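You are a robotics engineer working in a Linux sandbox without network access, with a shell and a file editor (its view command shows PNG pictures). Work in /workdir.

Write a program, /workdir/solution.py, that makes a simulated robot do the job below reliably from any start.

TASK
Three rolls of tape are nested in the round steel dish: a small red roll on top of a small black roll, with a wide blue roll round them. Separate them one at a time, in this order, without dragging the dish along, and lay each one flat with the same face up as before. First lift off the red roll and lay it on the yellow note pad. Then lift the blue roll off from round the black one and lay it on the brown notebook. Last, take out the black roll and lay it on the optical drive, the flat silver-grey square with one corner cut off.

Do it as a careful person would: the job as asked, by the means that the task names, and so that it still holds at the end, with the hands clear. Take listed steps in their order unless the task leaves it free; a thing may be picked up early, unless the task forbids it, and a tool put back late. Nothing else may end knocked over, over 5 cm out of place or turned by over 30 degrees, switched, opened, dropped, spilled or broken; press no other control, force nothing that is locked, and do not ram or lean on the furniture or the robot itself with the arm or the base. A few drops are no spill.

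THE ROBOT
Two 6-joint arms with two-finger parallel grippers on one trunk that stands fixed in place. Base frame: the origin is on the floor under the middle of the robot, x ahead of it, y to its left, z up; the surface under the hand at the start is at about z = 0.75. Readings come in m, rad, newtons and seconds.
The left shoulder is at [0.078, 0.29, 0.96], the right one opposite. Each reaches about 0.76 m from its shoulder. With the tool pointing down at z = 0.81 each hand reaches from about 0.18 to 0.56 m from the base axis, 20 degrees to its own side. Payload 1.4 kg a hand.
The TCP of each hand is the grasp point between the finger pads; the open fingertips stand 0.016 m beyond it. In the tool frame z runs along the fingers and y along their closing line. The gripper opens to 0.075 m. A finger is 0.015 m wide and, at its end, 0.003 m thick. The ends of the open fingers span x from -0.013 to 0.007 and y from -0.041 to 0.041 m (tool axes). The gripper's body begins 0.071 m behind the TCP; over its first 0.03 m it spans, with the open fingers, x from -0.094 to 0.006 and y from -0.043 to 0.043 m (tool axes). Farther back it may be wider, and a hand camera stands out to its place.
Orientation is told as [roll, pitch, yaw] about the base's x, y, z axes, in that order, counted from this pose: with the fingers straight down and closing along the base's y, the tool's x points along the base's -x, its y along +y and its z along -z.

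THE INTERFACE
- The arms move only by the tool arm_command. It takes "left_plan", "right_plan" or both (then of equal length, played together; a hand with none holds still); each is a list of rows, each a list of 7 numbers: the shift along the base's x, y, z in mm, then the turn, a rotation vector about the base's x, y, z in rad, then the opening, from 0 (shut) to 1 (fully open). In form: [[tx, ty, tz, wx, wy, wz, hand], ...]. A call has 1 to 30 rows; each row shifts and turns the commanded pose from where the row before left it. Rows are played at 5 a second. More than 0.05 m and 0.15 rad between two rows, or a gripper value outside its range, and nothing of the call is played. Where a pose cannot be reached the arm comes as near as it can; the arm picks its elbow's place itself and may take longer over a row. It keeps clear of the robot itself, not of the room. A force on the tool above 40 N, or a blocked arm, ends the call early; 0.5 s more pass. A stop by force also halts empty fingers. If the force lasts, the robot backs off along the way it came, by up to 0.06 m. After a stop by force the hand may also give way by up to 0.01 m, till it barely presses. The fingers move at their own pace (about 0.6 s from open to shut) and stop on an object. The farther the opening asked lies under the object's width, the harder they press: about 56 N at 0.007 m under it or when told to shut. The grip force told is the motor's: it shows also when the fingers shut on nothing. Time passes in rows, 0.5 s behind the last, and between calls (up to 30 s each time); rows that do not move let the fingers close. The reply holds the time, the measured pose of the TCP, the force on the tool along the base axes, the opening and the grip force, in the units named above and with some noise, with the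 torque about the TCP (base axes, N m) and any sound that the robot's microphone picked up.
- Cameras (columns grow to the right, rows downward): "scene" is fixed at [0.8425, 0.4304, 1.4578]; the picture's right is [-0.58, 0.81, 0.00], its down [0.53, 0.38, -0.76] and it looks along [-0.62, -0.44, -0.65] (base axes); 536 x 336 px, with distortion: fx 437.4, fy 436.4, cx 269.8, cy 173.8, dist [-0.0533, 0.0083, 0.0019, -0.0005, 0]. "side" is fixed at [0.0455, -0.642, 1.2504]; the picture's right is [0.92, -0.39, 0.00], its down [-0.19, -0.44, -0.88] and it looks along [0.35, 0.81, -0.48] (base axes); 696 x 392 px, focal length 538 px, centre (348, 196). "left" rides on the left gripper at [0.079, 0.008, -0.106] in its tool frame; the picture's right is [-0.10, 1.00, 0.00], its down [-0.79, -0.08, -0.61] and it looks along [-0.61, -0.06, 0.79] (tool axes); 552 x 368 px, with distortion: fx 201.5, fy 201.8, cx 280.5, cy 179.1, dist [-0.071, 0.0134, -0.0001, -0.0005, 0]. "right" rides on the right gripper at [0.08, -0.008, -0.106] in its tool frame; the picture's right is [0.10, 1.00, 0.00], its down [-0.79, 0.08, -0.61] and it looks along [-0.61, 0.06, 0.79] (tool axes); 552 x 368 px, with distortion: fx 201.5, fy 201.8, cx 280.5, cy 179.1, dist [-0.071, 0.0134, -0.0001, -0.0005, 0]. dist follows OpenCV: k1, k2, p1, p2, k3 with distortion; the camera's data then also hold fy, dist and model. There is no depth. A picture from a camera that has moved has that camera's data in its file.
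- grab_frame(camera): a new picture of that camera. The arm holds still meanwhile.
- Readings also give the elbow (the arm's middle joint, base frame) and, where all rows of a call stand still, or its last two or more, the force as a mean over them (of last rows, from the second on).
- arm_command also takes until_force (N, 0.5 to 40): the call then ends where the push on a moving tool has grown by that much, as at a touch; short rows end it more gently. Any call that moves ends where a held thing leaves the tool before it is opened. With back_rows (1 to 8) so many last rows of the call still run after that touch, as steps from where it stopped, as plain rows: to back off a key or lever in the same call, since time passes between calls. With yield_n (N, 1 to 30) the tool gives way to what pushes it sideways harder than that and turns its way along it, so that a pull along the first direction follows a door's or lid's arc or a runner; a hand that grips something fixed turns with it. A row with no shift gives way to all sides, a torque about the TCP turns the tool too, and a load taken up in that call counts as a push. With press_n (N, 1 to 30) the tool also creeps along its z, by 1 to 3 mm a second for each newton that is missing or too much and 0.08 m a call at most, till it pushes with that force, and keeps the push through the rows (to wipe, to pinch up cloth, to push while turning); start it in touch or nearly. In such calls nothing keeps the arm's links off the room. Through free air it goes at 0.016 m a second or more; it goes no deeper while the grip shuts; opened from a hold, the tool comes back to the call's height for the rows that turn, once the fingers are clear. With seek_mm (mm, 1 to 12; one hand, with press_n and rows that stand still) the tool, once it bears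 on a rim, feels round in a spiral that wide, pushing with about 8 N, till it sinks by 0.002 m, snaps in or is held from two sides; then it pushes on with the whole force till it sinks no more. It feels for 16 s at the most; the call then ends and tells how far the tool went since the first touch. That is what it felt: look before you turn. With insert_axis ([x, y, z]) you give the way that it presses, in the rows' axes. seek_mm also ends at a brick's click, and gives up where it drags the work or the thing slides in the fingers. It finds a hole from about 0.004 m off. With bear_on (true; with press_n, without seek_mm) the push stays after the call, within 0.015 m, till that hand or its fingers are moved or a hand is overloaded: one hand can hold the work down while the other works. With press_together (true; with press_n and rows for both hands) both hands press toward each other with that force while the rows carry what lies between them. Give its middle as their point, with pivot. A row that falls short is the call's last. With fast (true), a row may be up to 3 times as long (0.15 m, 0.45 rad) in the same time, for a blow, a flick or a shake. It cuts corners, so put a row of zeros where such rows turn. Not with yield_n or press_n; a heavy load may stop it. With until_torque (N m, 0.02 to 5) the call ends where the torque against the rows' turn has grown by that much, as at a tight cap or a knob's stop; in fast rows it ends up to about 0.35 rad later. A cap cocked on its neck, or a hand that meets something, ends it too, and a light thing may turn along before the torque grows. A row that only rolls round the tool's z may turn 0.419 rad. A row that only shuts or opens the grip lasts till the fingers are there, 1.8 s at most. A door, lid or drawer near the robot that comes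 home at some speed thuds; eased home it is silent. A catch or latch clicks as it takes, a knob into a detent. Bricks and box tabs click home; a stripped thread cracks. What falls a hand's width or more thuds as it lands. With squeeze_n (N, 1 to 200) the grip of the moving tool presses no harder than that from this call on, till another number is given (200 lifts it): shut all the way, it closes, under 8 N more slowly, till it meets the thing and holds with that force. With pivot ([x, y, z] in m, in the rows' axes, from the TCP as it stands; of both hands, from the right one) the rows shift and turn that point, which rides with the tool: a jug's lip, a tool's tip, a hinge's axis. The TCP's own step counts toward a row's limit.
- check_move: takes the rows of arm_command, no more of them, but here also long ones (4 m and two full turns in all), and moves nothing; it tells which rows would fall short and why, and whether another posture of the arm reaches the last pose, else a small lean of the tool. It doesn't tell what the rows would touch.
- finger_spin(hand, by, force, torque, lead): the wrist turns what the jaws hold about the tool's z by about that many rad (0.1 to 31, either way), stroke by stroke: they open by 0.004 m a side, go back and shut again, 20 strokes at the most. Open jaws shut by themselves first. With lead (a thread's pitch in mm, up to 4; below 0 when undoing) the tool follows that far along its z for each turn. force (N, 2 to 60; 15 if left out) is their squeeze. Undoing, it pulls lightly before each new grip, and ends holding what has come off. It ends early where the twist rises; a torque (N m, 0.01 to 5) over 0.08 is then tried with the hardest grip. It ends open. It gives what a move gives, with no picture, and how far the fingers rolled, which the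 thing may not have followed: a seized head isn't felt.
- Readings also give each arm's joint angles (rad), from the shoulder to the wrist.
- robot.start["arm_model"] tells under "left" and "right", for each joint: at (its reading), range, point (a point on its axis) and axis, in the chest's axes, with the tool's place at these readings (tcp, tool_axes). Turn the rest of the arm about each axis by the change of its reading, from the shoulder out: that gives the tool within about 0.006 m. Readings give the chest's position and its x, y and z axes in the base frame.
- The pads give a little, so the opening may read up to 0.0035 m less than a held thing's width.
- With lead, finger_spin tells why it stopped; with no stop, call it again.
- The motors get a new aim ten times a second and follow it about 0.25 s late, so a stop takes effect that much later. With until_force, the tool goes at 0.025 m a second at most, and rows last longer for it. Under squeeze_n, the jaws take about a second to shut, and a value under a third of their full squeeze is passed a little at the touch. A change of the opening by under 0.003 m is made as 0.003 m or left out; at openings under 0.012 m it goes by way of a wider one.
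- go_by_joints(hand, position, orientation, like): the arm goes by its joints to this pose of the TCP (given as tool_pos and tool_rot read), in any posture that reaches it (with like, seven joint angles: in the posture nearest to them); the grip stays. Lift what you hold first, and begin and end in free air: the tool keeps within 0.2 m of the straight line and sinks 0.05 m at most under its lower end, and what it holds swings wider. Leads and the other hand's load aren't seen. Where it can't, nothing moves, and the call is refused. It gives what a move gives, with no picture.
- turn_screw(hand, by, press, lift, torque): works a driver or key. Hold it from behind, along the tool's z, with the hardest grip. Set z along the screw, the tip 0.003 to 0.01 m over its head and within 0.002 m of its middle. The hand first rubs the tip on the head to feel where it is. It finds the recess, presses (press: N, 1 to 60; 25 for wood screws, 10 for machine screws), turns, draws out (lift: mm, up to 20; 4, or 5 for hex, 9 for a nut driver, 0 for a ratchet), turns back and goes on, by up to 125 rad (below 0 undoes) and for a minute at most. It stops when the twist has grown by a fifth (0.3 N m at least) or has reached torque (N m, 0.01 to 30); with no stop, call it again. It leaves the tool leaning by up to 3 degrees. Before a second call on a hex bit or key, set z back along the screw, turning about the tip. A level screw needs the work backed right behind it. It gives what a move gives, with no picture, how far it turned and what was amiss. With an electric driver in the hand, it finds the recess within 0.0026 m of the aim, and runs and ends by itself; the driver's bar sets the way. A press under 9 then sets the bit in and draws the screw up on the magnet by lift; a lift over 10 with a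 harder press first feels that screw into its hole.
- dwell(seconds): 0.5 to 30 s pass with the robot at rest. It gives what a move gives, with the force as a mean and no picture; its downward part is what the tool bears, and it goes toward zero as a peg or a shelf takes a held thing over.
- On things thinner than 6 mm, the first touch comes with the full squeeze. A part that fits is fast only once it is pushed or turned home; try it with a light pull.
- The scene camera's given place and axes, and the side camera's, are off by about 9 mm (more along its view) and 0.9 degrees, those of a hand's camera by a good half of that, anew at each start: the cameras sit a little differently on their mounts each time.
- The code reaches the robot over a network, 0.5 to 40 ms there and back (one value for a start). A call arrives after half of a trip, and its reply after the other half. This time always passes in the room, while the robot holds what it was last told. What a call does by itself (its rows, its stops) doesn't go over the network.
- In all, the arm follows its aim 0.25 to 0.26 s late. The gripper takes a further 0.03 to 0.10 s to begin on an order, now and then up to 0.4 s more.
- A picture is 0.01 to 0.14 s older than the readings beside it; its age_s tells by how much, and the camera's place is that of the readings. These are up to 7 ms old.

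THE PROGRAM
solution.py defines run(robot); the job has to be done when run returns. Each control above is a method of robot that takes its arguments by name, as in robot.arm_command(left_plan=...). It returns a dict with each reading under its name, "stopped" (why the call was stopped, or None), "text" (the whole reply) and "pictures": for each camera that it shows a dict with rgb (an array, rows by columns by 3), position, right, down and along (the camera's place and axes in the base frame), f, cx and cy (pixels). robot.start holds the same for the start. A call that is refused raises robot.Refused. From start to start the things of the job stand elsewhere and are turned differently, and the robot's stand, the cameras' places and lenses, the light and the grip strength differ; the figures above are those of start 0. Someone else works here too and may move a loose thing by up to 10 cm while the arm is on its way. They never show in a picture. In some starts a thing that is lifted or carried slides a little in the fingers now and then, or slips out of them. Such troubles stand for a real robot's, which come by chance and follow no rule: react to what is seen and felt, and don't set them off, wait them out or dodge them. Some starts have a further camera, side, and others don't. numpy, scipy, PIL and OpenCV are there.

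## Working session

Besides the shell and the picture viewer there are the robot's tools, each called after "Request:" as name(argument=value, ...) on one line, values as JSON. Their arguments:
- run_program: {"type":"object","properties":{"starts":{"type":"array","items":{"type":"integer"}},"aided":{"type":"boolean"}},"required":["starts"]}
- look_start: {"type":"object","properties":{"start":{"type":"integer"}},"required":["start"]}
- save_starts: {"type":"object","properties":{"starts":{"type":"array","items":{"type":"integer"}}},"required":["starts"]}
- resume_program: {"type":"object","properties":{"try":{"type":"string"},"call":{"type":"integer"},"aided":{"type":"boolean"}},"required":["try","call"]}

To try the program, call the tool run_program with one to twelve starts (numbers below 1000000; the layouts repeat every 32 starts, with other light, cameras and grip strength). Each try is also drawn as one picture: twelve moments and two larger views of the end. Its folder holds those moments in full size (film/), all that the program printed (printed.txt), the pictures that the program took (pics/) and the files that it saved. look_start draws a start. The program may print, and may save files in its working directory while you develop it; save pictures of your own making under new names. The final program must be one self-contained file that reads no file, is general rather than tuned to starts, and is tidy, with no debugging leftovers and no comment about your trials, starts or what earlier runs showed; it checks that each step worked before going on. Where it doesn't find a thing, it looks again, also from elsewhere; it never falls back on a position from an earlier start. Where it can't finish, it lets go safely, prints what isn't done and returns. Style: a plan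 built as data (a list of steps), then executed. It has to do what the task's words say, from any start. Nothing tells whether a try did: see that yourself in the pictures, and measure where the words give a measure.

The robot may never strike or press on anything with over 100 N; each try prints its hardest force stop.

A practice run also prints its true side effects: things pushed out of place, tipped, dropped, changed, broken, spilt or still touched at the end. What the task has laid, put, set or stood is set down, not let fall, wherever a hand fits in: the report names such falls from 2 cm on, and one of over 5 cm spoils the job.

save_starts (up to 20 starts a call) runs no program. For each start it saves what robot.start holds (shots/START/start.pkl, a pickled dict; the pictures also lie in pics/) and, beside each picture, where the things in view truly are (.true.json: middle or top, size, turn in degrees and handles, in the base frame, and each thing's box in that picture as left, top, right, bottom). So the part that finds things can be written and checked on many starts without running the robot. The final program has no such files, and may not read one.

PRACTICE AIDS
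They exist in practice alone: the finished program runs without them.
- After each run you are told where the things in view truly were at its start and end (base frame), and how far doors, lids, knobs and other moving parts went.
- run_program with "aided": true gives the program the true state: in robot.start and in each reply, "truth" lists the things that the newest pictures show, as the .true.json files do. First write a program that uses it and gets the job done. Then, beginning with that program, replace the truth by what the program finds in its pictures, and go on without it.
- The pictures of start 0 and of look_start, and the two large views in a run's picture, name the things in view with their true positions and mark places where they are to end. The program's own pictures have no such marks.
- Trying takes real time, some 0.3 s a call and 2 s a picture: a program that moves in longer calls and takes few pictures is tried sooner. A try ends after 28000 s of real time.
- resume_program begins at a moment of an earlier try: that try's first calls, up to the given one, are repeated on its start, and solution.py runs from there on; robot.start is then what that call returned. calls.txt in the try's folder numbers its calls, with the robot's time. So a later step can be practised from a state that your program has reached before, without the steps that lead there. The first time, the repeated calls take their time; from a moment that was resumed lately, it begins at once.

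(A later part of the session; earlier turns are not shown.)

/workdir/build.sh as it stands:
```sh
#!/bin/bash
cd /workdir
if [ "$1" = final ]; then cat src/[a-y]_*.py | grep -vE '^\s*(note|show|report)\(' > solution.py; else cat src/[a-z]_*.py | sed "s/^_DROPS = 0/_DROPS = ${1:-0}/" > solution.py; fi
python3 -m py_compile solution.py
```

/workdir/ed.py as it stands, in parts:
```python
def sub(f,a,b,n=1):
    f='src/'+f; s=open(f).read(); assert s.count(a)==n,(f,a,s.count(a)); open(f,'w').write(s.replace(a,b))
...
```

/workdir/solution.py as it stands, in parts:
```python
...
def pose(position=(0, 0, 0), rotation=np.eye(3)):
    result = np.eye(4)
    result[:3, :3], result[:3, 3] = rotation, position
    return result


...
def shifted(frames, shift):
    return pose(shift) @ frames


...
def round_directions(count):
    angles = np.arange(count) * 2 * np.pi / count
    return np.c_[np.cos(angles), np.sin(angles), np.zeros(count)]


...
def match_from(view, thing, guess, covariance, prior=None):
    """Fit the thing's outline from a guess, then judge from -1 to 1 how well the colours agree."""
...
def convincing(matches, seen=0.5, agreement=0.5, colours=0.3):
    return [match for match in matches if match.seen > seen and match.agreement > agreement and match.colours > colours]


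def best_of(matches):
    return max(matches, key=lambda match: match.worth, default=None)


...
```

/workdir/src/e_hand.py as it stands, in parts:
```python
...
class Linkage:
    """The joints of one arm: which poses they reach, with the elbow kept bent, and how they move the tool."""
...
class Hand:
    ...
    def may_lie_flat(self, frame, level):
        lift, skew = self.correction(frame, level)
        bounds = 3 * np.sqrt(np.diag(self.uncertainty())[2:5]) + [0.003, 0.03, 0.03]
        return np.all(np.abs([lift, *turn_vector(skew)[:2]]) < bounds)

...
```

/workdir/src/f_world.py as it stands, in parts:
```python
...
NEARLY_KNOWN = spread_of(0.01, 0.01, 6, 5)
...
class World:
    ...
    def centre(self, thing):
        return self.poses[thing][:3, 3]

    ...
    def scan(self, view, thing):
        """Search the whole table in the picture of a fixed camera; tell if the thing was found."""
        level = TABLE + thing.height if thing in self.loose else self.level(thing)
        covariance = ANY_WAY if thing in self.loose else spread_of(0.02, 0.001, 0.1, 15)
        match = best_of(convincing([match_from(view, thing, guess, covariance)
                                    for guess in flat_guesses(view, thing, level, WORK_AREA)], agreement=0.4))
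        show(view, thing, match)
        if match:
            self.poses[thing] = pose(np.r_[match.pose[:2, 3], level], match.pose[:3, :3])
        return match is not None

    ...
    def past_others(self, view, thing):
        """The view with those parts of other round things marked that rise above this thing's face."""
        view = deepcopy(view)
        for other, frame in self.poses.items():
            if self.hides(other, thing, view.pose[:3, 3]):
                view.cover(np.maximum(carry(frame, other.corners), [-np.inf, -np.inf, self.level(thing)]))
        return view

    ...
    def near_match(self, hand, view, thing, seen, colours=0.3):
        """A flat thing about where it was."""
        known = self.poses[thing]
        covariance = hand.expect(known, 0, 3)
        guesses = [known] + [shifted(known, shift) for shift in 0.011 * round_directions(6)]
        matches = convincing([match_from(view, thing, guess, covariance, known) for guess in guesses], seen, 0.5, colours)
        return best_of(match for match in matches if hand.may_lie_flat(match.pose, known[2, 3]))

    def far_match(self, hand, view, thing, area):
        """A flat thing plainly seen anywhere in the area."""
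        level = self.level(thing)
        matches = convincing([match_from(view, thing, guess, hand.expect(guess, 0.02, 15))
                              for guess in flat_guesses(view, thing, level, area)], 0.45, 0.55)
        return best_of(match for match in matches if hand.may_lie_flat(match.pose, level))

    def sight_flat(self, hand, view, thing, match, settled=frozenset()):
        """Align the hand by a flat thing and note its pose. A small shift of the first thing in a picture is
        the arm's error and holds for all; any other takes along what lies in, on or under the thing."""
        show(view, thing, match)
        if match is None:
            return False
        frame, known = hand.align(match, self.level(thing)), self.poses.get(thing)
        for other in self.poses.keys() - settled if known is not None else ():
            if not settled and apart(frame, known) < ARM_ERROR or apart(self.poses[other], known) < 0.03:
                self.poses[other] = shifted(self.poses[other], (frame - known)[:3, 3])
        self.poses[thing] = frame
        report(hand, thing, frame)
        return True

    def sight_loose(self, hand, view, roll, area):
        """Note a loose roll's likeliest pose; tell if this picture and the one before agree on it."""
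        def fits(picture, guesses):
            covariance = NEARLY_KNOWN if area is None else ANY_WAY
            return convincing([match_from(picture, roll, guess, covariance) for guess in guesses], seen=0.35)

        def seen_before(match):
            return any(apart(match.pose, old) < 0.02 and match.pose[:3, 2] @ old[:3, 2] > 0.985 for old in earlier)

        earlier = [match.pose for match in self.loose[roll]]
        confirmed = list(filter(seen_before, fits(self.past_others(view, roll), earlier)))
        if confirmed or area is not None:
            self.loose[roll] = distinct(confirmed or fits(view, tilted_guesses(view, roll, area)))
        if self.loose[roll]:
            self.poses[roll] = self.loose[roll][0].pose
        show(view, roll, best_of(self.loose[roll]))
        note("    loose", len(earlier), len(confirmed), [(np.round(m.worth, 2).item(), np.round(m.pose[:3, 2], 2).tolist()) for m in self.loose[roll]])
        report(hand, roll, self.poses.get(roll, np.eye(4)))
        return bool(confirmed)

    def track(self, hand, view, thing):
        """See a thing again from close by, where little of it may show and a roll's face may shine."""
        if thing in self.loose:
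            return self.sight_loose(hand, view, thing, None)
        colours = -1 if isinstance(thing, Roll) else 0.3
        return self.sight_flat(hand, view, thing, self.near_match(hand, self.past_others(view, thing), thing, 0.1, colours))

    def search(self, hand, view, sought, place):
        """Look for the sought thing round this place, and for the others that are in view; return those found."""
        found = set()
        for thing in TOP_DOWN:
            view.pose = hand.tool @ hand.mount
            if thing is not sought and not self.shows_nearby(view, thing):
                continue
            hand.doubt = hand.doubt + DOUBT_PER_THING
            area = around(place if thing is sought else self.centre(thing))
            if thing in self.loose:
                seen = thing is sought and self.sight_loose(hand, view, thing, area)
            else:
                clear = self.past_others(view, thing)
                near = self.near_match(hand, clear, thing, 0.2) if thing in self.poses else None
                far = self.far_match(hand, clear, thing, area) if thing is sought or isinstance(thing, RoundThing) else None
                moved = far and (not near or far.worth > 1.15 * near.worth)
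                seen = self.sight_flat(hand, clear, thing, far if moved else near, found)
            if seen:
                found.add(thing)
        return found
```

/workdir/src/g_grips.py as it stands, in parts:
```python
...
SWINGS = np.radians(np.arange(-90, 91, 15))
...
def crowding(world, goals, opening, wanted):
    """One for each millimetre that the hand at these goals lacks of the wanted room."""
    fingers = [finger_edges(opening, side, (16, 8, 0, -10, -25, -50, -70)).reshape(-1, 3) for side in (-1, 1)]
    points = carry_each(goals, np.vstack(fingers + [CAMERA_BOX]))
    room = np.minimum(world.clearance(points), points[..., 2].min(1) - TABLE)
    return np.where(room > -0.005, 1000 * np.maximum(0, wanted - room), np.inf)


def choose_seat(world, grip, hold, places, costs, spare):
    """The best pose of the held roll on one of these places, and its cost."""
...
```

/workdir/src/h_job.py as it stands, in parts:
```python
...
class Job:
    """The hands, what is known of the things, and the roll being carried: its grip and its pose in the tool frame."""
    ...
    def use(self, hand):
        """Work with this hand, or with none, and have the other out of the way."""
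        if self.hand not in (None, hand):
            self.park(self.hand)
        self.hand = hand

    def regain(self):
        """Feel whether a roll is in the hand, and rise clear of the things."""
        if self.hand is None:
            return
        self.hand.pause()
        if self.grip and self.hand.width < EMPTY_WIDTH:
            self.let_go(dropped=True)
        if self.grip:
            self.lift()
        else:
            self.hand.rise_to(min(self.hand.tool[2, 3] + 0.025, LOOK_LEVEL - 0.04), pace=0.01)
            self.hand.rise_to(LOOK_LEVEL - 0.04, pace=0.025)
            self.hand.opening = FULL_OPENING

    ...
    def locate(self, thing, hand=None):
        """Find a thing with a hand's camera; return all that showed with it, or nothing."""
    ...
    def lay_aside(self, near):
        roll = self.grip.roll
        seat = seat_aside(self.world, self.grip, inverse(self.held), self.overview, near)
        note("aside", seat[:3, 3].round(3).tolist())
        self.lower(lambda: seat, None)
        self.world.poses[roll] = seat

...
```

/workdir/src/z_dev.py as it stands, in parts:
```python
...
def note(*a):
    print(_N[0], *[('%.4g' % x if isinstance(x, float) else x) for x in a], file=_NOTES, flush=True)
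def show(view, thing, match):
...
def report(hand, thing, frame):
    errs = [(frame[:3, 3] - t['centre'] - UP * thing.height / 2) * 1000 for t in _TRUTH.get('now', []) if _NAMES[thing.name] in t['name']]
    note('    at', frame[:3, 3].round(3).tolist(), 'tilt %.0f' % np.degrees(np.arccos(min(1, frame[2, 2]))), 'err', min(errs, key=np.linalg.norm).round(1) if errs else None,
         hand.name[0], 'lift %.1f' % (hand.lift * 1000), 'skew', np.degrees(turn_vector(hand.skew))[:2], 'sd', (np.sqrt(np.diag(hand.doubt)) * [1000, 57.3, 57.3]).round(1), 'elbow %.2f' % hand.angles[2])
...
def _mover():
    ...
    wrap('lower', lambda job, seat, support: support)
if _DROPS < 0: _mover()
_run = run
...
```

```bash
cd /workdir && cp solution.py solution_025.py && awk 'length>120 {print FILENAME": "FNR": "$0}' solution.py; cat ed.py; cat sm.py
```

```text
solution.py: 597:         self.linkage = Linkage(start["arm_model"][name], pose(start["chest position"], np.transpose(start["chest axes"])))
solution.py: 842:         matches = convincing([match_from(view, thing, guess, covariance, known) for guess in guesses], seen, 0.5, colours)
solution.py: 886:         return self.sight_flat(hand, view, thing, self.near_match(hand, self.past_others(view, thing), thing, 0.1, colours))
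solution.py: 902:                 far = self.far_match(hand, clear, thing, area) if thing is sought or isinstance(thing, RoundThing) else None
solution.py: 992:     return choose_seat(world, grip, hold, world.centre(support) + offsets, np.linalg.norm(offsets, axis=1) / 0.0025, spare)
solution.py: 998:     discs = places[:, None] + np.vstack([size * round_directions(24) for size in np.linspace(0, grip.roll.radius + 0.035, 6)])
solution.py: 1017:         costs = cost + 2 * np.abs(SWINGS) + np.max([crowding(world, shifted(goals, height * frame[:3, 2]), grip.opening, 0.002)
solution.py: 1109:             matches = convincing([match_from(view, roll, tool @ slide @ self.held, NEARLY_KNOWN) for slide in slides], 0.3, 0.5, -1)
solution.py: 1167:                 self.use(hand or min(self.hands, key=lambda other: abs(place[1] - other.linkage.foot[1]) - 0.3 * (other is self.hand)))
def sub(f,a,b,n=1):
    f='src/'+f; s=open(f).read(); assert s.count(a)==n,(f,a,s.count(a)); open(f,'w').write(s.replace(a,b))
def between(f,a,b,new):
    f='src/'+f; s=open(f).read(); i=s.index(a); j=s.index(b,i) if b else len(s); open(f,'w').write(s[:i]+new+s[j:])
import sys,glob,re
for d in sys.argv[1:]:
    for r in sorted(glob.glob(f'runs/{d}_start*'),key=lambda r:int(r.split('start')[1])):
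        L=open(r+'/notes.txt').read().split('\n')
        print('==',r[5:],L[-2].split()[0],'calls',open(r+'/calls.txt').read().split('\n')[-2].split()[1],'s',[l for l in open(r+'/printed.txt').read().split('\n') if 'Not done' in l][:1])
        on=[]
        for l in L:
            if re.search('Trace|Error|SETBACK|aside|DEV MOVE',l) or ('!!' in l and 'as much as was asked' not in l): print('  ',l[:200])
            if ' grip ' in l: w=l.split(); on.append(f'{w[2]}:{w[4][0]}{w[6]},L{w[8]},s{float(w[10]):.0f}')
            if ' on ' in l and 'roll [' in l:
                v=[float(x) for x in re.search(r'\[(.*?)\]',l).group(1).split()]
                if abs(v[0])+abs(v[1])<90: on.append('(%.0f,%.0f)'%(v[0],v[1]))
        print('    ',' '.join(on))
```

```bash
cd /workdir && python3 - <<'E'
from ed import *
sub('e_hand.py','''        self.linkage = Linkage(start["arm_model"][name], pose(start["chest position"], np.transpose(start["chest axes"])))
''','''        chest = pose(start["chest position"], np.transpose(start["chest axes"]))
        self.linkage = Linkage(start["arm_model"][name], chest)
''')
sub('f_world.py','''        matches = convincing([match_from(view, thing, guess, covariance, known) for guess in guesses], seen, 0.5, colours)
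        return best_of(match for match in matches if hand.may_lie_flat(match.pose, known[2, 3]))
''','''        matches = [match_from(view, thing, guess, covariance, known) for guess in guesses]
        return best_of(match for match in convincing(matches, seen, 0.5, colours)
                       if hand.may_lie_flat(match.pose, known[2, 3]))
''')
sub('f_world.py','def sight_flat(self, hand, view, thing, match, settled=frozenset()):','def sight_flat(self, hand, thing, match, settled=frozenset()):')
sub('f_world.py','''        show(view, thing, match)
        if match is None:
            return False
''','''        if match is None:
            return False
''')
sub('f_world.py','def sight_loose(self, hand, view, roll, area):','def sight_loose(self, view, roll, area):')
sub('f_world.py','''        report(hand, roll, self.poses.get(roll, np.eye(4)))
''','''        note("    at", self.poses.get(roll, np.eye(4))[:3, 3].round(3).tolist())
''')
sub('f_world.py','''            return self.sight_loose(hand, view, thing, None)
        colours = -1 if isinstance(thing, Roll) else 0.3
        return self.sight_flat(hand, view, thing, self.near_match(hand, self.past_others(view, thing), thing, 0.1, colours))
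''','''            return self.sight_loose(view, thing, None)
        colours = -1 if isinstance(thing, Roll) else 0.3
        match = self.near_match(hand, self.past_others(view, thing), thing, 0.1, colours)
        show(view, thing, match)
        return self.sight_flat(hand, thing, match)
''')
sub('f_world.py','self.sight_loose(hand, view, thing, area)','self.sight_loose(view, thing, area)')
sub('f_world.py','''                far = self.far_match(hand, clear, thing, area) if thing is sought or isinstance(thing, RoundThing) else None
                moved = far and (not near or far.worth > 1.15 * near.worth)
                seen = self.sight_flat(hand, clear, thing, far if moved else near, found)
''','''                widely = thing is sought or isinstance(thing, RoundThing)
                far = self.far_match(hand, clear, thing, area) if widely else None
                moved = far and (not near or far.worth > 1.15 * near.worth)
                show(clear, thing, far if moved else near)
                seen = self.sight_flat(hand, thing, far if moved else near, found)
''')
sub('g_grips.py','''    return choose_seat(world, grip, hold, world.centre(support) + offsets, np.linalg.norm(offsets, axis=1) / 0.0025, spare)
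''','''    costs = np.linalg.norm(offsets, axis=1) / 0.0025
    return choose_seat(world, grip, hold, world.centre(support) + offsets, costs, spare)
''')
sub('g_grips.py','''    discs = places[:, None] + np.vstack([size * round_directions(24) for size in np.linspace(0, grip.roll.radius + 0.035, 6)])
''','''    sizes = np.linspace(0, grip.roll.radius + 0.035, 6)
    discs = places[:, None] + np.vstack([size * round_directions(24) for size in sizes])
''')
sub('g_grips.py','''        costs = cost + 2 * np.abs(SWINGS) + np.max([crowding(world, shifted(goals, height * frame[:3, 2]), grip.opening, 0.002)
                                                    for height in (0, 0.01, 0.02, 0.035)], 0)
''','''        way_down = [shifted(goals, height * frame[:3, 2]) for height in (0.035, 0.02, 0.01, 0)]
        costs = cost + 2 * np.abs(SWINGS) + np.max([crowding(world, step, grip.opening, 0.002) for step in way_down], 0)
''')
sub('h_job.py','''            matches = convincing([match_from(view, roll, tool @ slide @ self.held, NEARLY_KNOWN) for slide in slides], 0.3, 0.5, -1)
''','''            matches = convincing([match_from(view, roll, tool @ slide @ self.held, NEARLY_KNOWN) for slide in slides],
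                                 0.3, 0.5, -1)
''')
sub('h_job.py','''                self.use(hand or min(self.hands, key=lambda other: abs(place[1] - other.linkage.foot[1]) - 0.3 * (other is self.hand)))
''','''                self.use(hand or self.hand_for(place))
''')
sub('h_job.py','''    def regain(self):
''','''    def hand_for(self, place):
        """The hand on this place's side, with a liking for the one that is at work."""
        return min(self.hands, key=lambda hand: abs(place[1] - hand.linkage.foot[1]) - 0.3 * (hand is self.hand))

    def regain(self):
''')
sub('z_dev.py','if _DROPS < 0: _mover()','''if -99 < _DROPS < 0: _mover()
if _DROPS == -99:
    _lay = Job.lay; _done = set()
    def _forced(job, support):
        if support not in _done:
            _done.add(support); job.locate(support); note('DEV MOVE aside', support.name); return job.lay_aside(job.world.centre(support))
        return _lay(job, support)
    Job.lay = _forced''')
E
./build.sh final; awk 'length>120' solution.py | wc -l; ./build.sh -99
```

```text
0
```

Request:
run_program(starts=[2,9,12,19,23,28], aided=true)

```text
start 2: the program ran to its end; ended at 366 s after 265 calls; force stops 0; side effects: none; picture: runs/026_start2/film.png
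truly, at the start (base frame, m): insulating tape middle [0.4, -0.13, 0.792], turned -90.0 degrees; sticky notes middle [0.421, -0.301, 0.755], turned 36.0 degrees; masking tape middle [0.4, -0.13, 0.776], turned -90.0 degrees; brown notebook middle [0.6, -0.037, 0.753], turned 99.0 degrees; insulating tape middle [0.4, -0.13, 0.773], turned -90.0 degrees; optical drive middle [0.534, 0.122, 0.756], turned 105.0 degrees; steel parts dish middle [0.4, -0.13, 0.771], turned -90.0 degrees; brown notebook cover middle [0.6, -0.037, 0.758], turned to -0.0 degrees (shut 0.0, open 180.0)
truly, at the end (base frame, m): insulating tape middle [0.424, -0.301, 0.769], turned -133.0 degrees; sticky notes middle [0.421, -0.301, 0.755], turned 36.0 degrees; masking tape middle [0.599, -0.039, 0.771], turned -87.0 degrees; brown notebook middle [0.6, -0.037, 0.753], turned 99.0 degrees; insulating tape middle [0.537, 0.12, 0.772], turned -60.0 degrees; optical drive middle [0.534, 0.122, 0.756], turned 105.0 degrees
truly, parts that move: brown notebook cover turns from 0 (shut) to 180 (open) degrees: -0 at the start, -0 to -0 on the way, -0 at the end; green notebook cover turns from 0 (shut) to 180 (open) degrees: -0 at the start, -0 to -0 on the way, -0 at the end; laptop lid turns from 0 (shut) to 130 (open) degrees: -0 at the start, -0 to -0 on the way, -0 at the end
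Setback in 'lay the red roll on the yellow note pad': the red roll is not where it was

start 9: the program ran to its end; ended at 393 s after 305 calls; force stops 0; side effects: none; picture: runs/026_start9/film.png
truly, at the start (base frame, m): insulating tape middle [0.45, -0.054, 0.792], turned -90.0 degrees; sticky notes middle [0.516, -0.244, 0.755], turned -99.0 degrees; masking tape middle [0.45, -0.054, 0.776], turned -90.0 degrees; brown notebook middle [0.642, -0.169, 0.753], turned 16.0 degrees; insulating tape middle [0.45, -0.054, 0.773], turned -90.0 degrees; optical drive middle [0.474, 0.16, 0.756], turned 20.0 degrees; steel parts dish middle [0.45, -0.054, 0.771], turned -90.0 degrees; brown notebook cover middle [0.642, -0.169, 0.758], turned to -0.0 degrees (shut 0.0, open 180.0)
truly, at the end (base frame, m): insulating tape middle [0.519, -0.244, 0.769], turned -109.0 degrees; sticky notes middle [0.516, -0.244, 0.755], turned -99.0 degrees; masking tape middle [0.643, -0.172, 0.771], turned -119.0 degrees; brown notebook middle [0.642, -0.169, 0.753], turned 16.0 degrees; insulating tape middle [0.475, 0.159, 0.772], turned -65.0 degrees; optical drive middle [0.474, 0.16, 0.756], turned 20.0 degrees
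truly, parts that move: brown notebook cover turns from 0 (shut) to 180 (open) degrees: -0 at the start, -0 to -0 on the way, -0 at the end; green notebook cover turns from 0 (shut) to 180 (open) degrees: -0 at the start, -0 to -0 on the way, -0 at the end; battery lock slider slides from 0 (shut) to 6 (open) mm: 0 at the start, 0 to 0 on the way, 0 at the end; laptop lid turns from 0 (shut) to 130 (open) degrees: -0 at the start, -0 to -0 on the way, -0 at the end; memory clip on the battery side slides from 0 (shut) to 4 (open) mm: 0 at the start, 0 to 0 on the way, 0 at the end
Setback in 'lay the red roll on the yellow note pad': the red roll is not where it was

start 12: the program ran to its end; ended at 403 s after 274 calls; force stops 0; side effects: none; picture: runs/026_start12/film.png
truly, at the start (base frame, m): insulating tape middle [0.511, -0.09, 0.792], turned -90.0 degrees; sticky notes middle [0.483, -0.318, 0.755], turned 80.0 degrees; masking tape middle [0.511, -0.09, 0.776], turned -90.0 degrees; brown notebook middle [0.681, -0.09, 0.753], turned 0.0 degrees; insulating tape middle [0.511, -0.09, 0.773], turned -90.0 degrees; optical drive middle [0.643, 0.116, 0.756], turned 36.0 degrees; steel parts dish middle [0.511, -0.09, 0.771], turned -90.0 degrees; brown notebook cover middle [0.681, -0.09, 0.758], turned to -0.0 degrees (shut 0.0, open 180.0)
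truly, at the end (base frame, m): insulating tape middle [0.484, -0.318, 0.769], turned -121.0 degrees; sticky notes middle [0.483, -0.318, 0.755], turned 80.0 degrees; masking tape middle [0.68, -0.09, 0.771], turned -89.0 degrees; brown notebook middle [0.681, -0.09, 0.753], turned 0.0 degrees; insulating tape middle [0.646, 0.116, 0.772], turned -68.0 degrees; optical drive middle [0.643, 0.116, 0.756], turned 36.0 degrees
truly, parts that move: brown notebook cover turns from 0 (shut) to 180 (open) degrees: -0 at the start, -0 to -0 on the way, -0 at the end; green notebook cover turns from 0 (shut) to 180 (open) degrees: -0 at the start, -0 to -0 on the way, -0 at the end; laptop lid turns from 0 (shut) to 130 (open) degrees: -0 at the start, -0 to -0 on the way, -0 at the end; battery lock slider slides from 0 (shut) to 6 (open) mm: 0 at the start, 0 to 0 on the way, 0 at the end
Setback in 'lay the red roll on the yellow note pad': the red roll is not where it was

start 19: the program ran to its end; ended at 457 s after 345 calls; force stops 0; side effects: none; picture: runs/026_start19/film.png
truly, at the start (base frame, m): insulating tape middle [0.35, -0.121, 0.792], turned -90.0 degrees; sticky notes middle [0.356, -0.43, 0.755], turned 92.0 degrees; masking tape middle [0.35, -0.121, 0.776], turned -90.0 degrees; brown notebook middle [0.55, -0.086, 0.753], turned -97.0 degrees; insulating tape middle [0.35, -0.121, 0.773], turned -90.0 degrees; optical drive middle [0.534, 0.134, 0.756], turned 72.0 degrees; steel parts dish middle [0.35, -0.121, 0.771], turned -90.0 degrees; brown notebook cover middle [0.55, -0.087, 0.758], turned to -0.0 degrees (shut 0.0, open 180.0); green notebook cover middle [0.689, -0.336, 0.757], turned to -0.0 degrees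 (shut 0.0, open 180.0); green notebook middle [0.689, -0.335, 0.753], turned -94.0 degrees
truly, at the end (base frame, m): insulating tape middle [0.357, -0.431, 0.769], turned -146.0 degrees; sticky notes middle [0.356, -0.43, 0.755], turned 92.0 degrees; masking tape middle [0.551, -0.088, 0.771], turned -113.0 degrees; brown notebook middle [0.55, -0.086, 0.753], turned -97.0 degrees; insulating tape middle [0.538, 0.134, 0.772], turned -53.0 degrees; optical drive middle [0.534, 0.134, 0.756], turned 72.0 degrees
truly, parts that move: brown notebook cover turns from 0 (shut) to 180 (open) degrees: -0 at the start, -0 to -0 on the way, -0 at the end; green notebook cover turns from 0 (shut) to 180 (open) degrees: -0 at the start, -0 to -0 on the way, -0 at the end; laptop lid turns from 0 (shut) to 130 (open) degrees: -0 at the start, -0 to -0 on the way, -0 at the end; memory clip on the battery side slides from 0 (shut) to 4 (open) mm: 0 at the start, 0 to 0 on the way, 0 at the end
Setback in 'lay the blue roll on the brown notebook': the blue roll is not where it was
Setback in 'lay the blue roll on the brown notebook': the right arm stopped: stopped in row 11 (right hand): the held thing left the tool; the commanded pose is now the measured one

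start 23: the program ran to its end; ended at 325 s after 265 calls; force stops 0; side effects: none; picture: runs/026_start23/film.png
truly, at the start (base frame, m): insulating tape middle [0.4, -0.271, 0.792], turned -90.0 degrees; sticky notes middle [0.504, -0.429, 0.755], turned 162.0 degrees; masking tape middle [0.4, -0.271, 0.776], turned -90.0 degrees; brown notebook middle [0.57, -0.271, 0.753], turned 0.0 degrees; insulating tape middle [0.4, -0.271, 0.773], turned -90.0 degrees; optical drive middle [0.508, -0.098, 0.756], turned 101.0 degrees; steel parts dish middle [0.4, -0.271, 0.771], turned -90.0 degrees; brown notebook cover middle [0.57, -0.271, 0.758], turned to -0.0 degrees (shut 0.0, open 180.0)
truly, at the end (base frame, m): insulating tape middle [0.506, -0.429, 0.769], turned -111.0 degrees; sticky notes middle [0.504, -0.429, 0.755], turned 162.0 degrees; masking tape middle [0.57, -0.271, 0.771], turned -100.0 degrees; brown notebook middle [0.57, -0.271, 0.753], turned 0.0 degrees; insulating tape middle [0.51, -0.097, 0.772], turned -70.0 degrees; optical drive middle [0.508, -0.098, 0.756], turned 101.0 degrees; steel parts dish middle [0.4, -0.271, 0.771], turned -90.0 degrees
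truly, parts that move: brown notebook cover turns from 0 (shut) to 180 (open) degrees: -0 at the start, -0 to -0 on the way, -0 at the end; green notebook cover turns from 0 (shut) to 180 (open) degrees: -0 at the start, -0 to -0 on the way, -0 at the end

start 28: the program ran to its end; ended at 319 s after 246 calls; force stops 0; side effects: none; picture: runs/026_start28/film.png
truly, at the start (base frame, m): insulating tape middle [0.4, -0.133, 0.792], turned -90.0 degrees; sticky notes middle [0.441, -0.389, 0.755], turned -73.0 degrees; masking tape middle [0.4, -0.133, 0.776], turned -90.0 degrees; brown notebook middle [0.599, -0.113, 0.753], turned 123.0 degrees; insulating tape middle [0.4, -0.133, 0.773], turned -90.0 degrees; optical drive middle [0.584, 0.123, 0.756], turned -97.0 degrees; steel parts dish middle [0.4, -0.133, 0.771], turned -90.0 degrees; brown notebook cover middle [0.599, -0.113, 0.758], turned to -0.0 degrees (shut 0.0, open 180.0)
truly, at the end (base frame, m): insulating tape middle [0.441, -0.39, 0.769], turned -128.0 degrees; sticky notes middle [0.441, -0.389, 0.755], turned -73.0 degrees; masking tape middle [0.598, -0.116, 0.771], turned -106.0 degrees; brown notebook middle [0.599, -0.113, 0.753], turned 124.0 degrees; insulating tape middle [0.588, 0.123, 0.772], turned -55.0 degrees; optical drive middle [0.584, 0.123, 0.756], turned -97.0 degrees
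truly, parts that move: brown notebook cover turns from 0 (shut) to 180 (open) degrees: -0 at the start, -0 to -0 on the way, -0 at the end; green notebook cover turns from 0 (shut) to 180 (open) degrees: -0 at the start, -0 to -0 on the way, -0 at the end; laptop lid turns from 0 (shut) to 130 (open) degrees: -0 at the start, -0 to -0 on the way, -0 at the end
```

```bash
cd /workdir && python3 sm.py 026; for s in 2 9 12 19; do echo == $s; grep -B16 -A8 'not where' runs/026_start$s/notes.txt | cut -c1-200; done
```

```text
== 026_start2 263 calls 366.2 s []
   31 DEV MOVE aside yellow note pad
   31 aside [0.5, -0.38, 0.769]
   52 SETBACK the red roll is not where it was
   121 DEV MOVE aside brown notebook
   121 aside [0.38, 0.04, 0.775]
   203 DEV MOVE aside optical drive
   203 aside [0.41, 0.04, 0.769]
     red:r0,L15,s0 red:r0,L15,s0 red:r0,L15,s0 (0,-1) blue:r-1,L35,s0 blue:r-1,L35,s0 (-1,0) black:l0,L25,s0 black:l0,L25,s0 black:l0,L15,s0 (-2,-1) (-2,1) (-1,-1)
== 026_start9 303 calls 392.5 s []
   35 DEV MOVE aside yellow note pad
   35 aside [0.44, -0.35, 0.769]
   54 SETBACK the red roll is not where it was
   130 DEV MOVE aside brown notebook
   130 aside [0.56, -0.41, 0.775]
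   242 DEV MOVE aside optical drive
   242 aside [0.47, 0.31, 0.769]
     red:r0,L15,s0 red:r0,L15,s0 red:r0,L15,s0 (2,-1) blue:r-1,L30,s0 blue:r-1,L30,s0 (0,-2) black:l0,L20,s0 black:l0,L15,s0 (0,-1) (0,-2) (1,0)
== 026_start12 272 calls 402.6 s []
   35 DEV MOVE aside yellow note pad
   35 aside [0.56, -0.41, 0.769]
   59 SETBACK the red roll is not where it was
   126 DEV MOVE aside brown notebook
   126 aside [0.47, 0.07, 0.775]
   209 DEV MOVE aside optical drive
   209 aside [0.53, 0.22, 0.769]
     red:r0,L15,s0 red:r0,L15,s0 red:r0,L25,s0 (0,1) blue:r1,L45,s0 blue:r1,L45,s0 (1,1) black:l0,L35,s0 black:l0,L40,s0 black:l0,L40,s0 (1,-1) (-0,1) (0,1)
== 026_start19 343 calls 457.2 s []
   35 DEV MOVE aside yellow note pad
   35 aside [0.35, -0.32, 0.769]
   108 DEV MOVE aside brown notebook
   108 aside [0.44, -0.26, 0.775]
   129 SETBACK the blue roll is not where it was
   151    !! 188.4 ['stopped in row 11 (right hand): the held thing left the tool; the commanded pose is now the measured one']
   151 SETBACK the right arm stopped: stopped in row 11 (right hand): the held thing left the tool; the commanded pose is now the measured one
   229 DEV MOVE aside optical drive
   229 aside [0.41, 0.22, 0.769]
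     red:r0,L15,s0 red:r0,L15,s0 (-2,-1) blue:r-1,L15,s0 blue:r-1,L15,s0 blue:r-1,L15,s0 blue:r-1,L15,s0 (1,-1) black:l0,L15,s0 black:l0,L15,s0 black:l0,L15,s0 (1,-2) blue:r1,L15,s15 blue:r-1,L15,s-15 (2,2) (-2,-1)
== 026_start23 263 calls 325.2 s []
   31 DEV MOVE aside yellow note pad
   31 aside [0.38, -0.47, 0.769]
   107 DEV MOVE aside brown notebook
   107 aside [0.38, 0.07, 0.775]
   201 DEV MOVE aside optical drive
   201 aside [0.38, 0.01, 0.769]
     red:r0,L15,s0 red:r0,L15,s0 (1,1) blue:r-1,L15,s0 blue:r1,L15,s0 (-0,0) black:r0,L15,s0 black:r0,L15,s0 (-0,-0) (-0,0) (0,0)
== 026_start28 244 calls 319.2 s []
   34 DEV MOVE aside yellow note pad
   34 aside [0.5, -0.29, 0.769]
   107 DEV MOVE aside brown notebook
   107 aside [0.41, 0.07, 0.775]
   182 DEV MOVE aside optical drive
   182 aside [0.44, 0.16, 0.769]
     red:r0,L15,s0 red:r0,L15,s0 (-1,0) blue:r-1,L20,s0 blue:r-1,L20,s0 (-2,2) black:l0,L25,s0 black:l0,L25,s0 black:l0,L25,s0 (-0,2) (-2,2) (-1,-2)
== 2
47     at [0.397, -0.125, 0.783] tilt 0 err [-3.1  5.3  0.5] r lift -2.4 skew [2.25 1.22] sd [1.9 0.4 0.7] elbow 2.02
47   see blue roll [1.   0.79 0.94]
47     at [0.395, -0.129, 0.789] tilt 0 err [-5.5  0.5  0.5] r lift -2.8 skew [1.32 1.55] sd [1.2 0.3 0.3] elbow 2.02
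47   see steel dish [0.99 0.83 0.59]
47     at [0.394, -0.132, 0.792] tilt 0 err [-6.4 -1.7 -0. ] r lift -3.1 skew [1.01 1.61] sd [1.5 0.4 0.4] elbow 2.02
47   see yellow note pad [1.   0.73 0.95]
47     at [0.425, -0.297, 0.76] tilt 0 err [ 4.3  3.6 -0. ] r lift -2.0 skew [1.37 1.34] sd [1.1 0.5 0.5] elbow 2.02
49   see red roll [1.   0.82 0.94]
49     at [0.5, -0.379, 0.769] tilt 0 err [-1.1 -0.7  0.5] r lift -3.9 skew [1.7  1.47] sd [1.4 0.7 0.7] elbow 1.64
49   see steel dish [0.26 0.95 0.47]
49     at [0.393, -0.137, 0.792] tilt 0 err [-6.7 -6.7 -0. ] r lift -4.0 skew [1.59 1.5 ] sd [1.9 0.6 0.7] elbow 1.64
49   see yellow note pad [0.67 0.9  1.  ]
49     at [0.42, -0.304, 0.76] tilt 0 err [-0.7 -3.3 -0. ] r lift -3.6 skew [1.85 0.8 ] sd [1.2 0.6 0.7] elbow 1.64
49 on red roll [  16.7  -107.63    9.  ]
49 grip red roll right side 0 lean 15 swing 0 depth 0.012 cost 2.234
52   see red roll None
52 SETBACK the red roll is not where it was
57   see red roll [1.   0.7  0.89]
57     at [0.52, -0.283, 0.769] tilt 0 err [-4.7  5.6  0.5] r lift -5.1 skew [1.56 1.6 ] sd [2.  0.7 0.5] elbow 2.02
57   see black roll [1.   0.7  0.86]
57     at [0.394, -0.13, 0.783] tilt 0 err [-6.3  0.1  0.5] r lift -5.1 skew [1.43 1.54] sd [2.  0.5 0.5] elbow 2.02
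57   see blue roll [1.   0.78 0.96]
57     at [0.394, -0.13, 0.789] tilt 0 err [-5.9 -0.2  0.5] r lift -3.3 skew [1.14 1.35] sd [1.2 0.3 0.3] elbow 2.02
57   see steel dish [0.83 0.92 0.58]
57     at [0.393, -0.132, 0.792] tilt 0 err [-6.7 -2.  -0. ] r lift -3.5 skew [0.86 1.35] sd [1.6 0.3 0.4] elbow 2.02
== 9
49     at [0.517, -0.243, 0.76] tilt 0 err [ 0.6  1.1 -0. ] r lift -2.1 skew [-0.32  1.57] sd [1.  0.5 0.5] elbow 1.54
49   see brown notebook [0.81 0.84 0.85]
49     at [0.644, -0.164, 0.758] tilt 0 err [1.7 4.7 1. ] r lift -1.2 skew [0.02 1.06] sd [1.8 0.5 0.4] elbow 1.54
51   see red roll [1.   0.89 0.94]
51     at [0.442, -0.349, 0.769] tilt 0 err [ 0.6 -1.2  0.5] r lift -3.8 skew [0.41 1.26] sd [1.5 0.7 0.7] elbow 1.90
51   see black roll [1.   0.8  0.77]
51     at [0.445, -0.057, 0.783] tilt 0 err [-5.3 -2.8  0.5] r lift -3.8 skew [0.56 1.23] sd [1.7 0.3 0.7] elbow 1.90
51   see blue roll [0.76 0.82 0.94]
51     at [0.444, -0.057, 0.789] tilt 0 err [-5.8 -3.5  0.5] r lift -2.9 skew [0.29 1.36] sd [1.9 0.3 0.4] elbow 1.90
51   see steel dish [0.62 0.85 0.67]
51     at [0.443, -0.06, 0.792] tilt 0 err [-7.1 -5.8 -0. ] r lift -3.0 skew [0.1  1.48] sd [2.2 0.4 0.5] elbow 1.90
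51   see yellow note pad [0.84 0.85 0.91]
51     at [0.514, -0.243, 0.76] tilt 0 err [-1.5  0.7 -0. ] r lift -2.4 skew [0.14 1.55] sd [2.2 0.5 0.5] elbow 1.90
51 on red roll [-114.62   58.27    9.  ]
51 grip red roll right side 0 lean 15 swing 0 depth 0.012 cost 1.925
54   see red roll None
54 SETBACK the red roll is not where it was
59   see red roll [1.   0.94 0.91]
59     at [0.473, -0.435, 0.769] tilt 0 err [5.5 2.7 0.5] r lift -2.1 skew [0.11 1.68] sd [1.8 0.4 0.5] elbow 1.58
59   see black roll [1.   0.84 0.76]
59     at [0.445, -0.057, 0.783] tilt 0 err [-5.3 -2.7  0.5] r lift -3.0 skew [-0.2   1.69] sd [1.4 0.3 0.6] elbow 1.58
59   see blue roll [0.98 0.85 0.95]
59     at [0.446, -0.055, 0.789] tilt 0 err [-4.4 -1.2  0.5] r lift -1.9 skew [-0.2  1.5] sd [1.2 0.2 0.3] elbow 1.58
59   see steel dish [0.75 0.91 0.66]
59     at [0.445, -0.058, 0.792] tilt 0 err [-5.1 -3.6 -0. ] r lift -2.4 skew [-0.44  1.53] sd [1.7 0.3 0.5] elbow 1.58
== 12
54     at [0.56, -0.409, 0.769] tilt 0 err [-2.3  0.   0.5] r lift -1.5 skew [-0.34 -0.1 ] sd [2.4 0.8 0.7] elbow 1.72
54   see black roll [1.   0.88 0.63]
54     at [0.511, -0.091, 0.783] tilt 0 err [-0.4 -1.3  0.5] r lift -0.9 skew [-0.17 -0.05] sd [2.2 0.4 0.7] elbow 1.72
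54   see blue roll [1.   0.91 0.9 ]
54     at [0.512, -0.09, 0.789] tilt 0 err [ 0.5 -0.1  0.5] r lift -0.4 skew [-0.15 -0.18] sd [1.5 0.3 0.3] elbow 1.72
54   see steel dish [1.   0.79 0.61]
54     at [0.51, -0.092, 0.792] tilt 0 err [-0.9 -1.8 -0. ] r lift -0.3 skew [-0.4  -0.14] sd [1.8 0.4 0.4] elbow 1.72
54   see yellow note pad [1.   0.99 0.92]
54     at [0.483, -0.318, 0.76] tilt 0 err [ 0.1  0.2 -0. ] r lift -0.7 skew [-0.35 -0.26] sd [1.1 0.5 0.5] elbow 1.72
56   see red roll [1.   0.96 0.93]
56     at [0.56, -0.411, 0.769] tilt 0 err [-1.7 -1.6  0.5] r lift -2.0 skew [-0.09 -0.25] sd [1.4 0.7 0.6] elbow 1.16
56   see yellow note pad [0.67 0.7  0.78]
56     at [0.483, -0.319, 0.76] tilt 0 err [ 0.2 -1.1 -0. ] r lift -1.9 skew [-0.09 -0.35] sd [1.9 0.6 0.7] elbow 1.16
56 on red roll [ 92.89 -75.38   9.  ]
56 grip red roll right side 0 lean 15 swing 0 depth 0.012 cost 2.562
59   see red roll None
59 SETBACK the red roll is not where it was
64   see red roll [1.   0.87 0.89]
64     at [0.605, -0.334, 0.769] tilt 0 err [-3.8  0.4  0.5] r lift -1.9 skew [-0.06  0.09] sd [2.6 0.8 0.6] elbow 1.71
64   see black roll [1.   0.89 0.69]
64     at [0.509, -0.092, 0.783] tilt 0 err [-1.6 -1.9  0.5] r lift -1.5 skew [-0.18  0.25] sd [2.4 0.4 0.6] elbow 1.71
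64   see blue roll [1.   0.91 0.91]
64     at [0.511, -0.09, 0.789] tilt 0 err [0.3 0.  0.5] r lift -0.7 skew [-0.15 -0.1 ] sd [1.6 0.3 0.3] elbow 1.71
64   see steel dish [1.   0.81 0.6 ]
64     at [0.51, -0.092, 0.792] tilt 0 err [-1.1 -1.9 -0. ] r lift -0.5 skew [-0.4  -0.07] sd [1.8 0.4 0.4] elbow 1.71
== 19
118   see blue roll [0.67 0.85 0.81]
118 held [ -4.08 -46.22   1.48] [14.32 -0.34] 0.0179
118 touch [-0.53  0.29 -1.72]
124   see brown notebook [1.   0.9  0.85]
124     at [0.551, -0.084, 0.758] tilt 0 err [1.4 1.6 1. ] r lift -3.3 skew [-1.54  1.38] sd [1.6 0.6 0.5] elbow 0.89
126   see black roll [0.95 0.89 0.91]
126     at [0.356, -0.121, 0.783] tilt 0 err [5.8 0.2 0.5] r lift -2.1 skew [-1.59  1.77] sd [1.9 0.5 0.5] elbow 1.70
126   see blue roll [1.   0.85 0.99]
126     at [0.438, -0.26, 0.775] tilt 0 err [ 1.1 -0.7  0.5] r lift -3.3 skew [-1.19  1.69] sd [0.5 0.5 0.4] elbow 1.70
126   see steel dish [0.49 0.98 0.78]
126     at [0.356, -0.121, 0.792] tilt 0 err [ 6.1  0.3 -0. ] r lift -3.4 skew [-1.28  1.66] sd [1.6 0.4 0.6] elbow 1.70
126   see brown notebook [0.76 0.8  0.86]
126     at [0.56, -0.084, 0.758] tilt 0 err [10.4  1.5  1. ] r lift -1.6 skew [-0.68  0.67] sd [2.  0.4 0.5] elbow 1.70
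126 on blue roll [190.35 -97.25  17.  ]
126 grip blue roll right side -1 lean 15 swing 0 depth 0.015 cost 3.638
129   see blue roll None
129 SETBACK the blue roll is not where it was
134   see blue roll [1.   0.82 0.95]
134     at [0.484, -0.335, 0.775] tilt 0 err [-4.3  5.4  0.5] r lift -0.2 skew [-0.94  1.72] sd [1.6 0.4 0.4] elbow 0.99
134   see brown notebook [0.95 0.91 0.81]
134     at [0.553, -0.084, 0.758] tilt 0 err [2.6 2.1 1. ] r lift -2.5 skew [-1.48  1.41] sd [1.  0.4 0.4] elbow 0.99
134   see optical drive [0.27 0.6  0.88]
134     at [0.545, 0.142, 0.763] tilt 0 err [11.2  7.6  0.5] r lift -1.4 skew [-0.54  1.28] sd [1.8 0.4 0.6] elbow 0.99
136   see blue roll [1.   0.84 0.96]
136     at [0.489, -0.343, 0.775] tilt 0 err [ 0.7 -2.9  0.5] r lift -3.5 skew [-0.27  1.61] sd [0.7 0.5 0.5] elbow 1.51
```

```bash
cd /workdir && awk '$1>=225' runs/026_start19/notes.txt | grep -vE 'held|miss|down|shut' | cut -c1-170 | awk '$1>=275' | head -90
```

```text
276   see black roll [1.   0.98 0.94]
276   see optical drive [0.67 0.9  0.99]
276     at [0.534, 0.128, 0.763] tilt 0 err [-0.1 -6.2  0.5] l lift -5.8 skew [2.31 2.78] sd [0.3 0.4 0.4] elbow 1.23
278   see black roll [1.   0.99 0.93]
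278   see optical drive [0.67 0.8  0.99]
278     at [0.533, 0.127, 0.763] tilt 0 err [-1.  -6.6  0.5] l lift -5.4 skew [2.32 2.8 ] sd [0.5 0.4 0.4] elbow 1.23
278 touch [3.04 0.23 2.41]
284   see black roll [1.   0.98 0.96]
284     at [0.536, 0.127, 0.782] tilt 0 err [-1.5 -6.5  0.5] l lift -7.9 skew [2.37 2.99] sd [0.9 0.7 0.7] elbow 0.96
284   see blue roll [1.   0.84 0.86]
284     at [0.558, -0.092, 0.783] tilt 0 err [ 9.6 -5.4 -0.5] l lift -7.4 skew [2.01 2.97] sd [1.4 0.3 0.4] elbow 0.96
284   see steel dish [0.26 0.86 0.79]
284     at [0.363, -0.136, 0.792] tilt 0 err [ 13.2 -14.7  -0. ] l lift -7.3 skew [1.98 3.01] sd [2.  0.5 0.5] elbow 0.96
284   see brown notebook None
284   see optical drive [0.88 0.93 1.  ]
284     at [0.534, 0.127, 0.763] tilt 0 err [ 0.1 -7.2  0.5] l lift -5.8 skew [1.99 2.39] sd [0.6 0.5 0.4] elbow 0.96
284 on black roll [ 1.27 -2.08 19.  ]
287   see black roll [1.   0.85 0.87]
287     at [0.535, 0.124, 0.782] tilt 0 err [-3.3 -9.7  0.5] l lift -6.6 skew [1.64 2.38] sd [2.2 0.8 0.8] elbow 1.02
287   see blue roll [1.   0.93 0.92]
287     at [0.555, -0.093, 0.783] tilt 0 err [ 7.  -6.4 -0.5] l lift -6.7 skew [2.47 3.34] sd [1.2 0.3 0.3] elbow 1.02
287   see brown notebook None
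287   see optical drive [0.9  0.95 0.99]
287     at [0.53, 0.126, 0.763] tilt 0 err [-4.1 -8.1  0.5] l lift -5.9 skew [2.19 2.94] sd [1.4 0.3 0.4] elbow 1.02
289   see black roll [0.86 0.84 0.84]
289     at [0.535, 0.125, 0.782] tilt 0 err [-3.1 -8.7  0.5] l lift -5.9 skew [2.19 2.89] sd [1.8 0.5 0.6] elbow 1.03
289   see blue roll [1.   0.94 0.89]
289     at [0.555, -0.093, 0.783] tilt 0 err [ 7.  -6.3 -0.5] l lift -6.6 skew [2.72 3.32] sd [1.1 0.3 0.3] elbow 1.03
289   see brown notebook [0.49 0.7  0.59]
289     at [0.426, -0.083, 0.758] tilt 0 err [-123.9    2.8    1. ] l lift -6.9 skew [2.78 3.31] sd [1.7 0.5 0.6] elbow 1.03
289   see optical drive [0.91 0.95 0.97]
289     at [0.53, 0.126, 0.763] tilt 0 err [-4.4 -8.   0.5] l lift -6.6 skew [2.44 2.95] sd [1.3 0.3 0.4] elbow 1.03
289 on blue roll [  -1.93 -129.31   25.  ]
289 grip blue roll right side 1 lean 15 swing 15 depth 0.015 cost 20.21
293   see blue roll [0.99 0.82 0.88]
293     at [0.549, -0.085, 0.783] tilt 0 err [ 1.4  2.  -0.5] r lift -3.1 skew [-1.81  0.94] sd [1.2 0.5 0.5] elbow 0.97
293   see brown notebook None
293 grip blue roll right side -1 lean 15 swing -15 depth 0.015 cost 18.42
296   see blue roll [0.88 0.88 0.92]
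296     at [0.549, -0.083, 0.783] tilt 0 err [ 1.1  3.6 -0.5] r lift -2.4 skew [-1.65  1.34] sd [0.6 0.3 0.3] elbow 0.89
301   see blue roll [0.78 0.86 0.89]
301     at [0.55, -0.084, 0.783] tilt 0 err [ 1.6  3.  -0.5] r lift -3.0 skew [-1.68  1.36] sd [0.4 0.2 0.3] elbow 0.98
306   see blue roll [0.85 0.89 0.91]
306     at [0.549, -0.084, 0.783] tilt 0 err [ 1.5  3.1 -0.5] r lift -3.3 skew [-1.69  1.38] sd [0.4 0.2 0.2] elbow 0.95
311   see blue roll [0.8  0.87 0.89]
311     at [0.55, -0.085, 0.783] tilt 0 err [ 1.9  1.9 -0.5] r lift -3.2 skew [-1.68  1.42] sd [0.4 0.2 0.2] elbow 0.96
314   see blue roll [0.72 0.86 0.74]
314     at [0.55, -0.085, 0.783] tilt 0 err [ 1.5  1.6 -0.5] r lift -2.6 skew [-1.62  1.44] sd [0.4 0.2 0.2] elbow 1.02
317   see blue roll [0.66 0.86 0.75]
320   see blue roll [0.67 0.87 0.83]
320   see steel dish [0.67 0.84 0.73]
320     at [0.342, -0.111, 0.792] tilt 0 err [-7.5 10.5 -0. ] r lift -2.0 skew [-1.82  1.17] sd [2.5 0.8 0.7] elbow 1.79
320   see brown notebook [0.91 0.96 0.79]
320     at [0.542, -0.083, 0.758] tilt 0 err [-8.1  3.3  1. ] r lift -3.5 skew [-2.26  0.59] sd [1.6 0.5 0.3] elbow 1.79
320 seat [ 0.  0. 25.] 0.5236
322   see blue roll [0.67 0.84 0.79]
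322   see brown notebook [0.56 0.79 0.86]
322     at [0.552, -0.085, 0.758] tilt 0 err [2.  0.7 1. ] r lift -2.3 skew [-1.88  0.79] sd [2.3 1.2 1.3] elbow 0.90
327   see blue roll [0.67 0.9  0.79]
327   see brown notebook [0.58 0.76 0.86]
327     at [0.552, -0.085, 0.758] tilt 0 err [2.  1.4 1. ] r lift -2.4 skew [-1.86  0.86] sd [2.1 1.  1.2] elbow 0.85
332   see blue roll [0.67 0.88 0.78]
332   see brown notebook [0.56 0.73 0.87]
332     at [0.552, -0.084, 0.758] tilt 0 err [1.6 2.2 1. ] r lift -2.3 skew [-1.83  0.91] sd [2.1 1.  1.1] elbow 0.90
334   see blue roll [0.67 0.88 0.8 ]
334   see brown notebook [0.54 0.69 0.87]
334     at [0.55, -0.082, 0.758] tilt 0 err [0.  4.4 1. ] r lift -1.8 skew [-1.82  0.82] sd [2.  0.9 1.1] elbow 0.93
334 touch [ 1.86 -1.97  0.03]
340   see black roll [1.   0.57 0.55]
340     at [0.544, 0.136, 0.782] tilt 0 err [5.8 1.9 0.5] r lift -2.0 skew [-2.02  1.2 ] sd [3.1 0.6 0.9] elbow 0.99
340   see blue roll [1.   0.85 0.89]
340     at [0.55, -0.085, 0.783] tilt 0 err [-0.7  3.3 -0.5] r lift -4.1 skew [-1.88  1.37] sd [0.9 0.4 0.5] elbow 0.99
340   see brown notebook [0.51 0.93 0.78]
340     at [0.549, -0.083, 0.758] tilt 0 err [-1.3  3.3  1. ] r lift -4.3 skew [-1.97  1.37] sd [1.3 0.5 0.5] elbow 0.99
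340   see optical drive None
340 on blue roll [ 1.78  1.88 25.  ]
343   see red roll [1.   0.84 0.93]
343     at [0.356, -0.439, 0.779] tilt 0 err [-0.5 -7.7  0.5] r lift -6.1 skew [-1.03  1.14] sd [1.2 1.  1. ] elbow 1.95
343   see yellow note pad [0.68 0.87 0.91]
343     at [0.359, -0.438, 0.76] tilt 0 err [ 2.8 -7.9 -0. ] r lift -5.5 skew [-0.8  1.4] sd [1.1 0.8 0.8] elbow 1.95
343 on red roll [-2.36 -0.81 19.  ]
```

```bash
cd /workdir && ls runs/026_start19/ov | grep -E '^(284|287|289|293)' ; python3 - <<'E'
import cv2,numpy as np
ims=[cv2.imread(f'/workdir/runs/026_start19/ov/{n}_brown.jpg') for n in (284,287,289,293)]
cv2.imwrite('/workdir/v/m.png',np.vstack([np.hstack(ims[:2]),np.hstack(ims[2:])]))
E
```

```text
284_black.jpg
284_blue.jpg
284_brown.jpg
284_optical.jpg
284_steel.jpg
287_black.jpg
287_blue.jpg
287_brown.jpg
287_optical.jpg
289_black.jpg
289_blue.jpg
289_brown.jpg
289_optical.jpg
293_blue.jpg
293_brown.jpg
```

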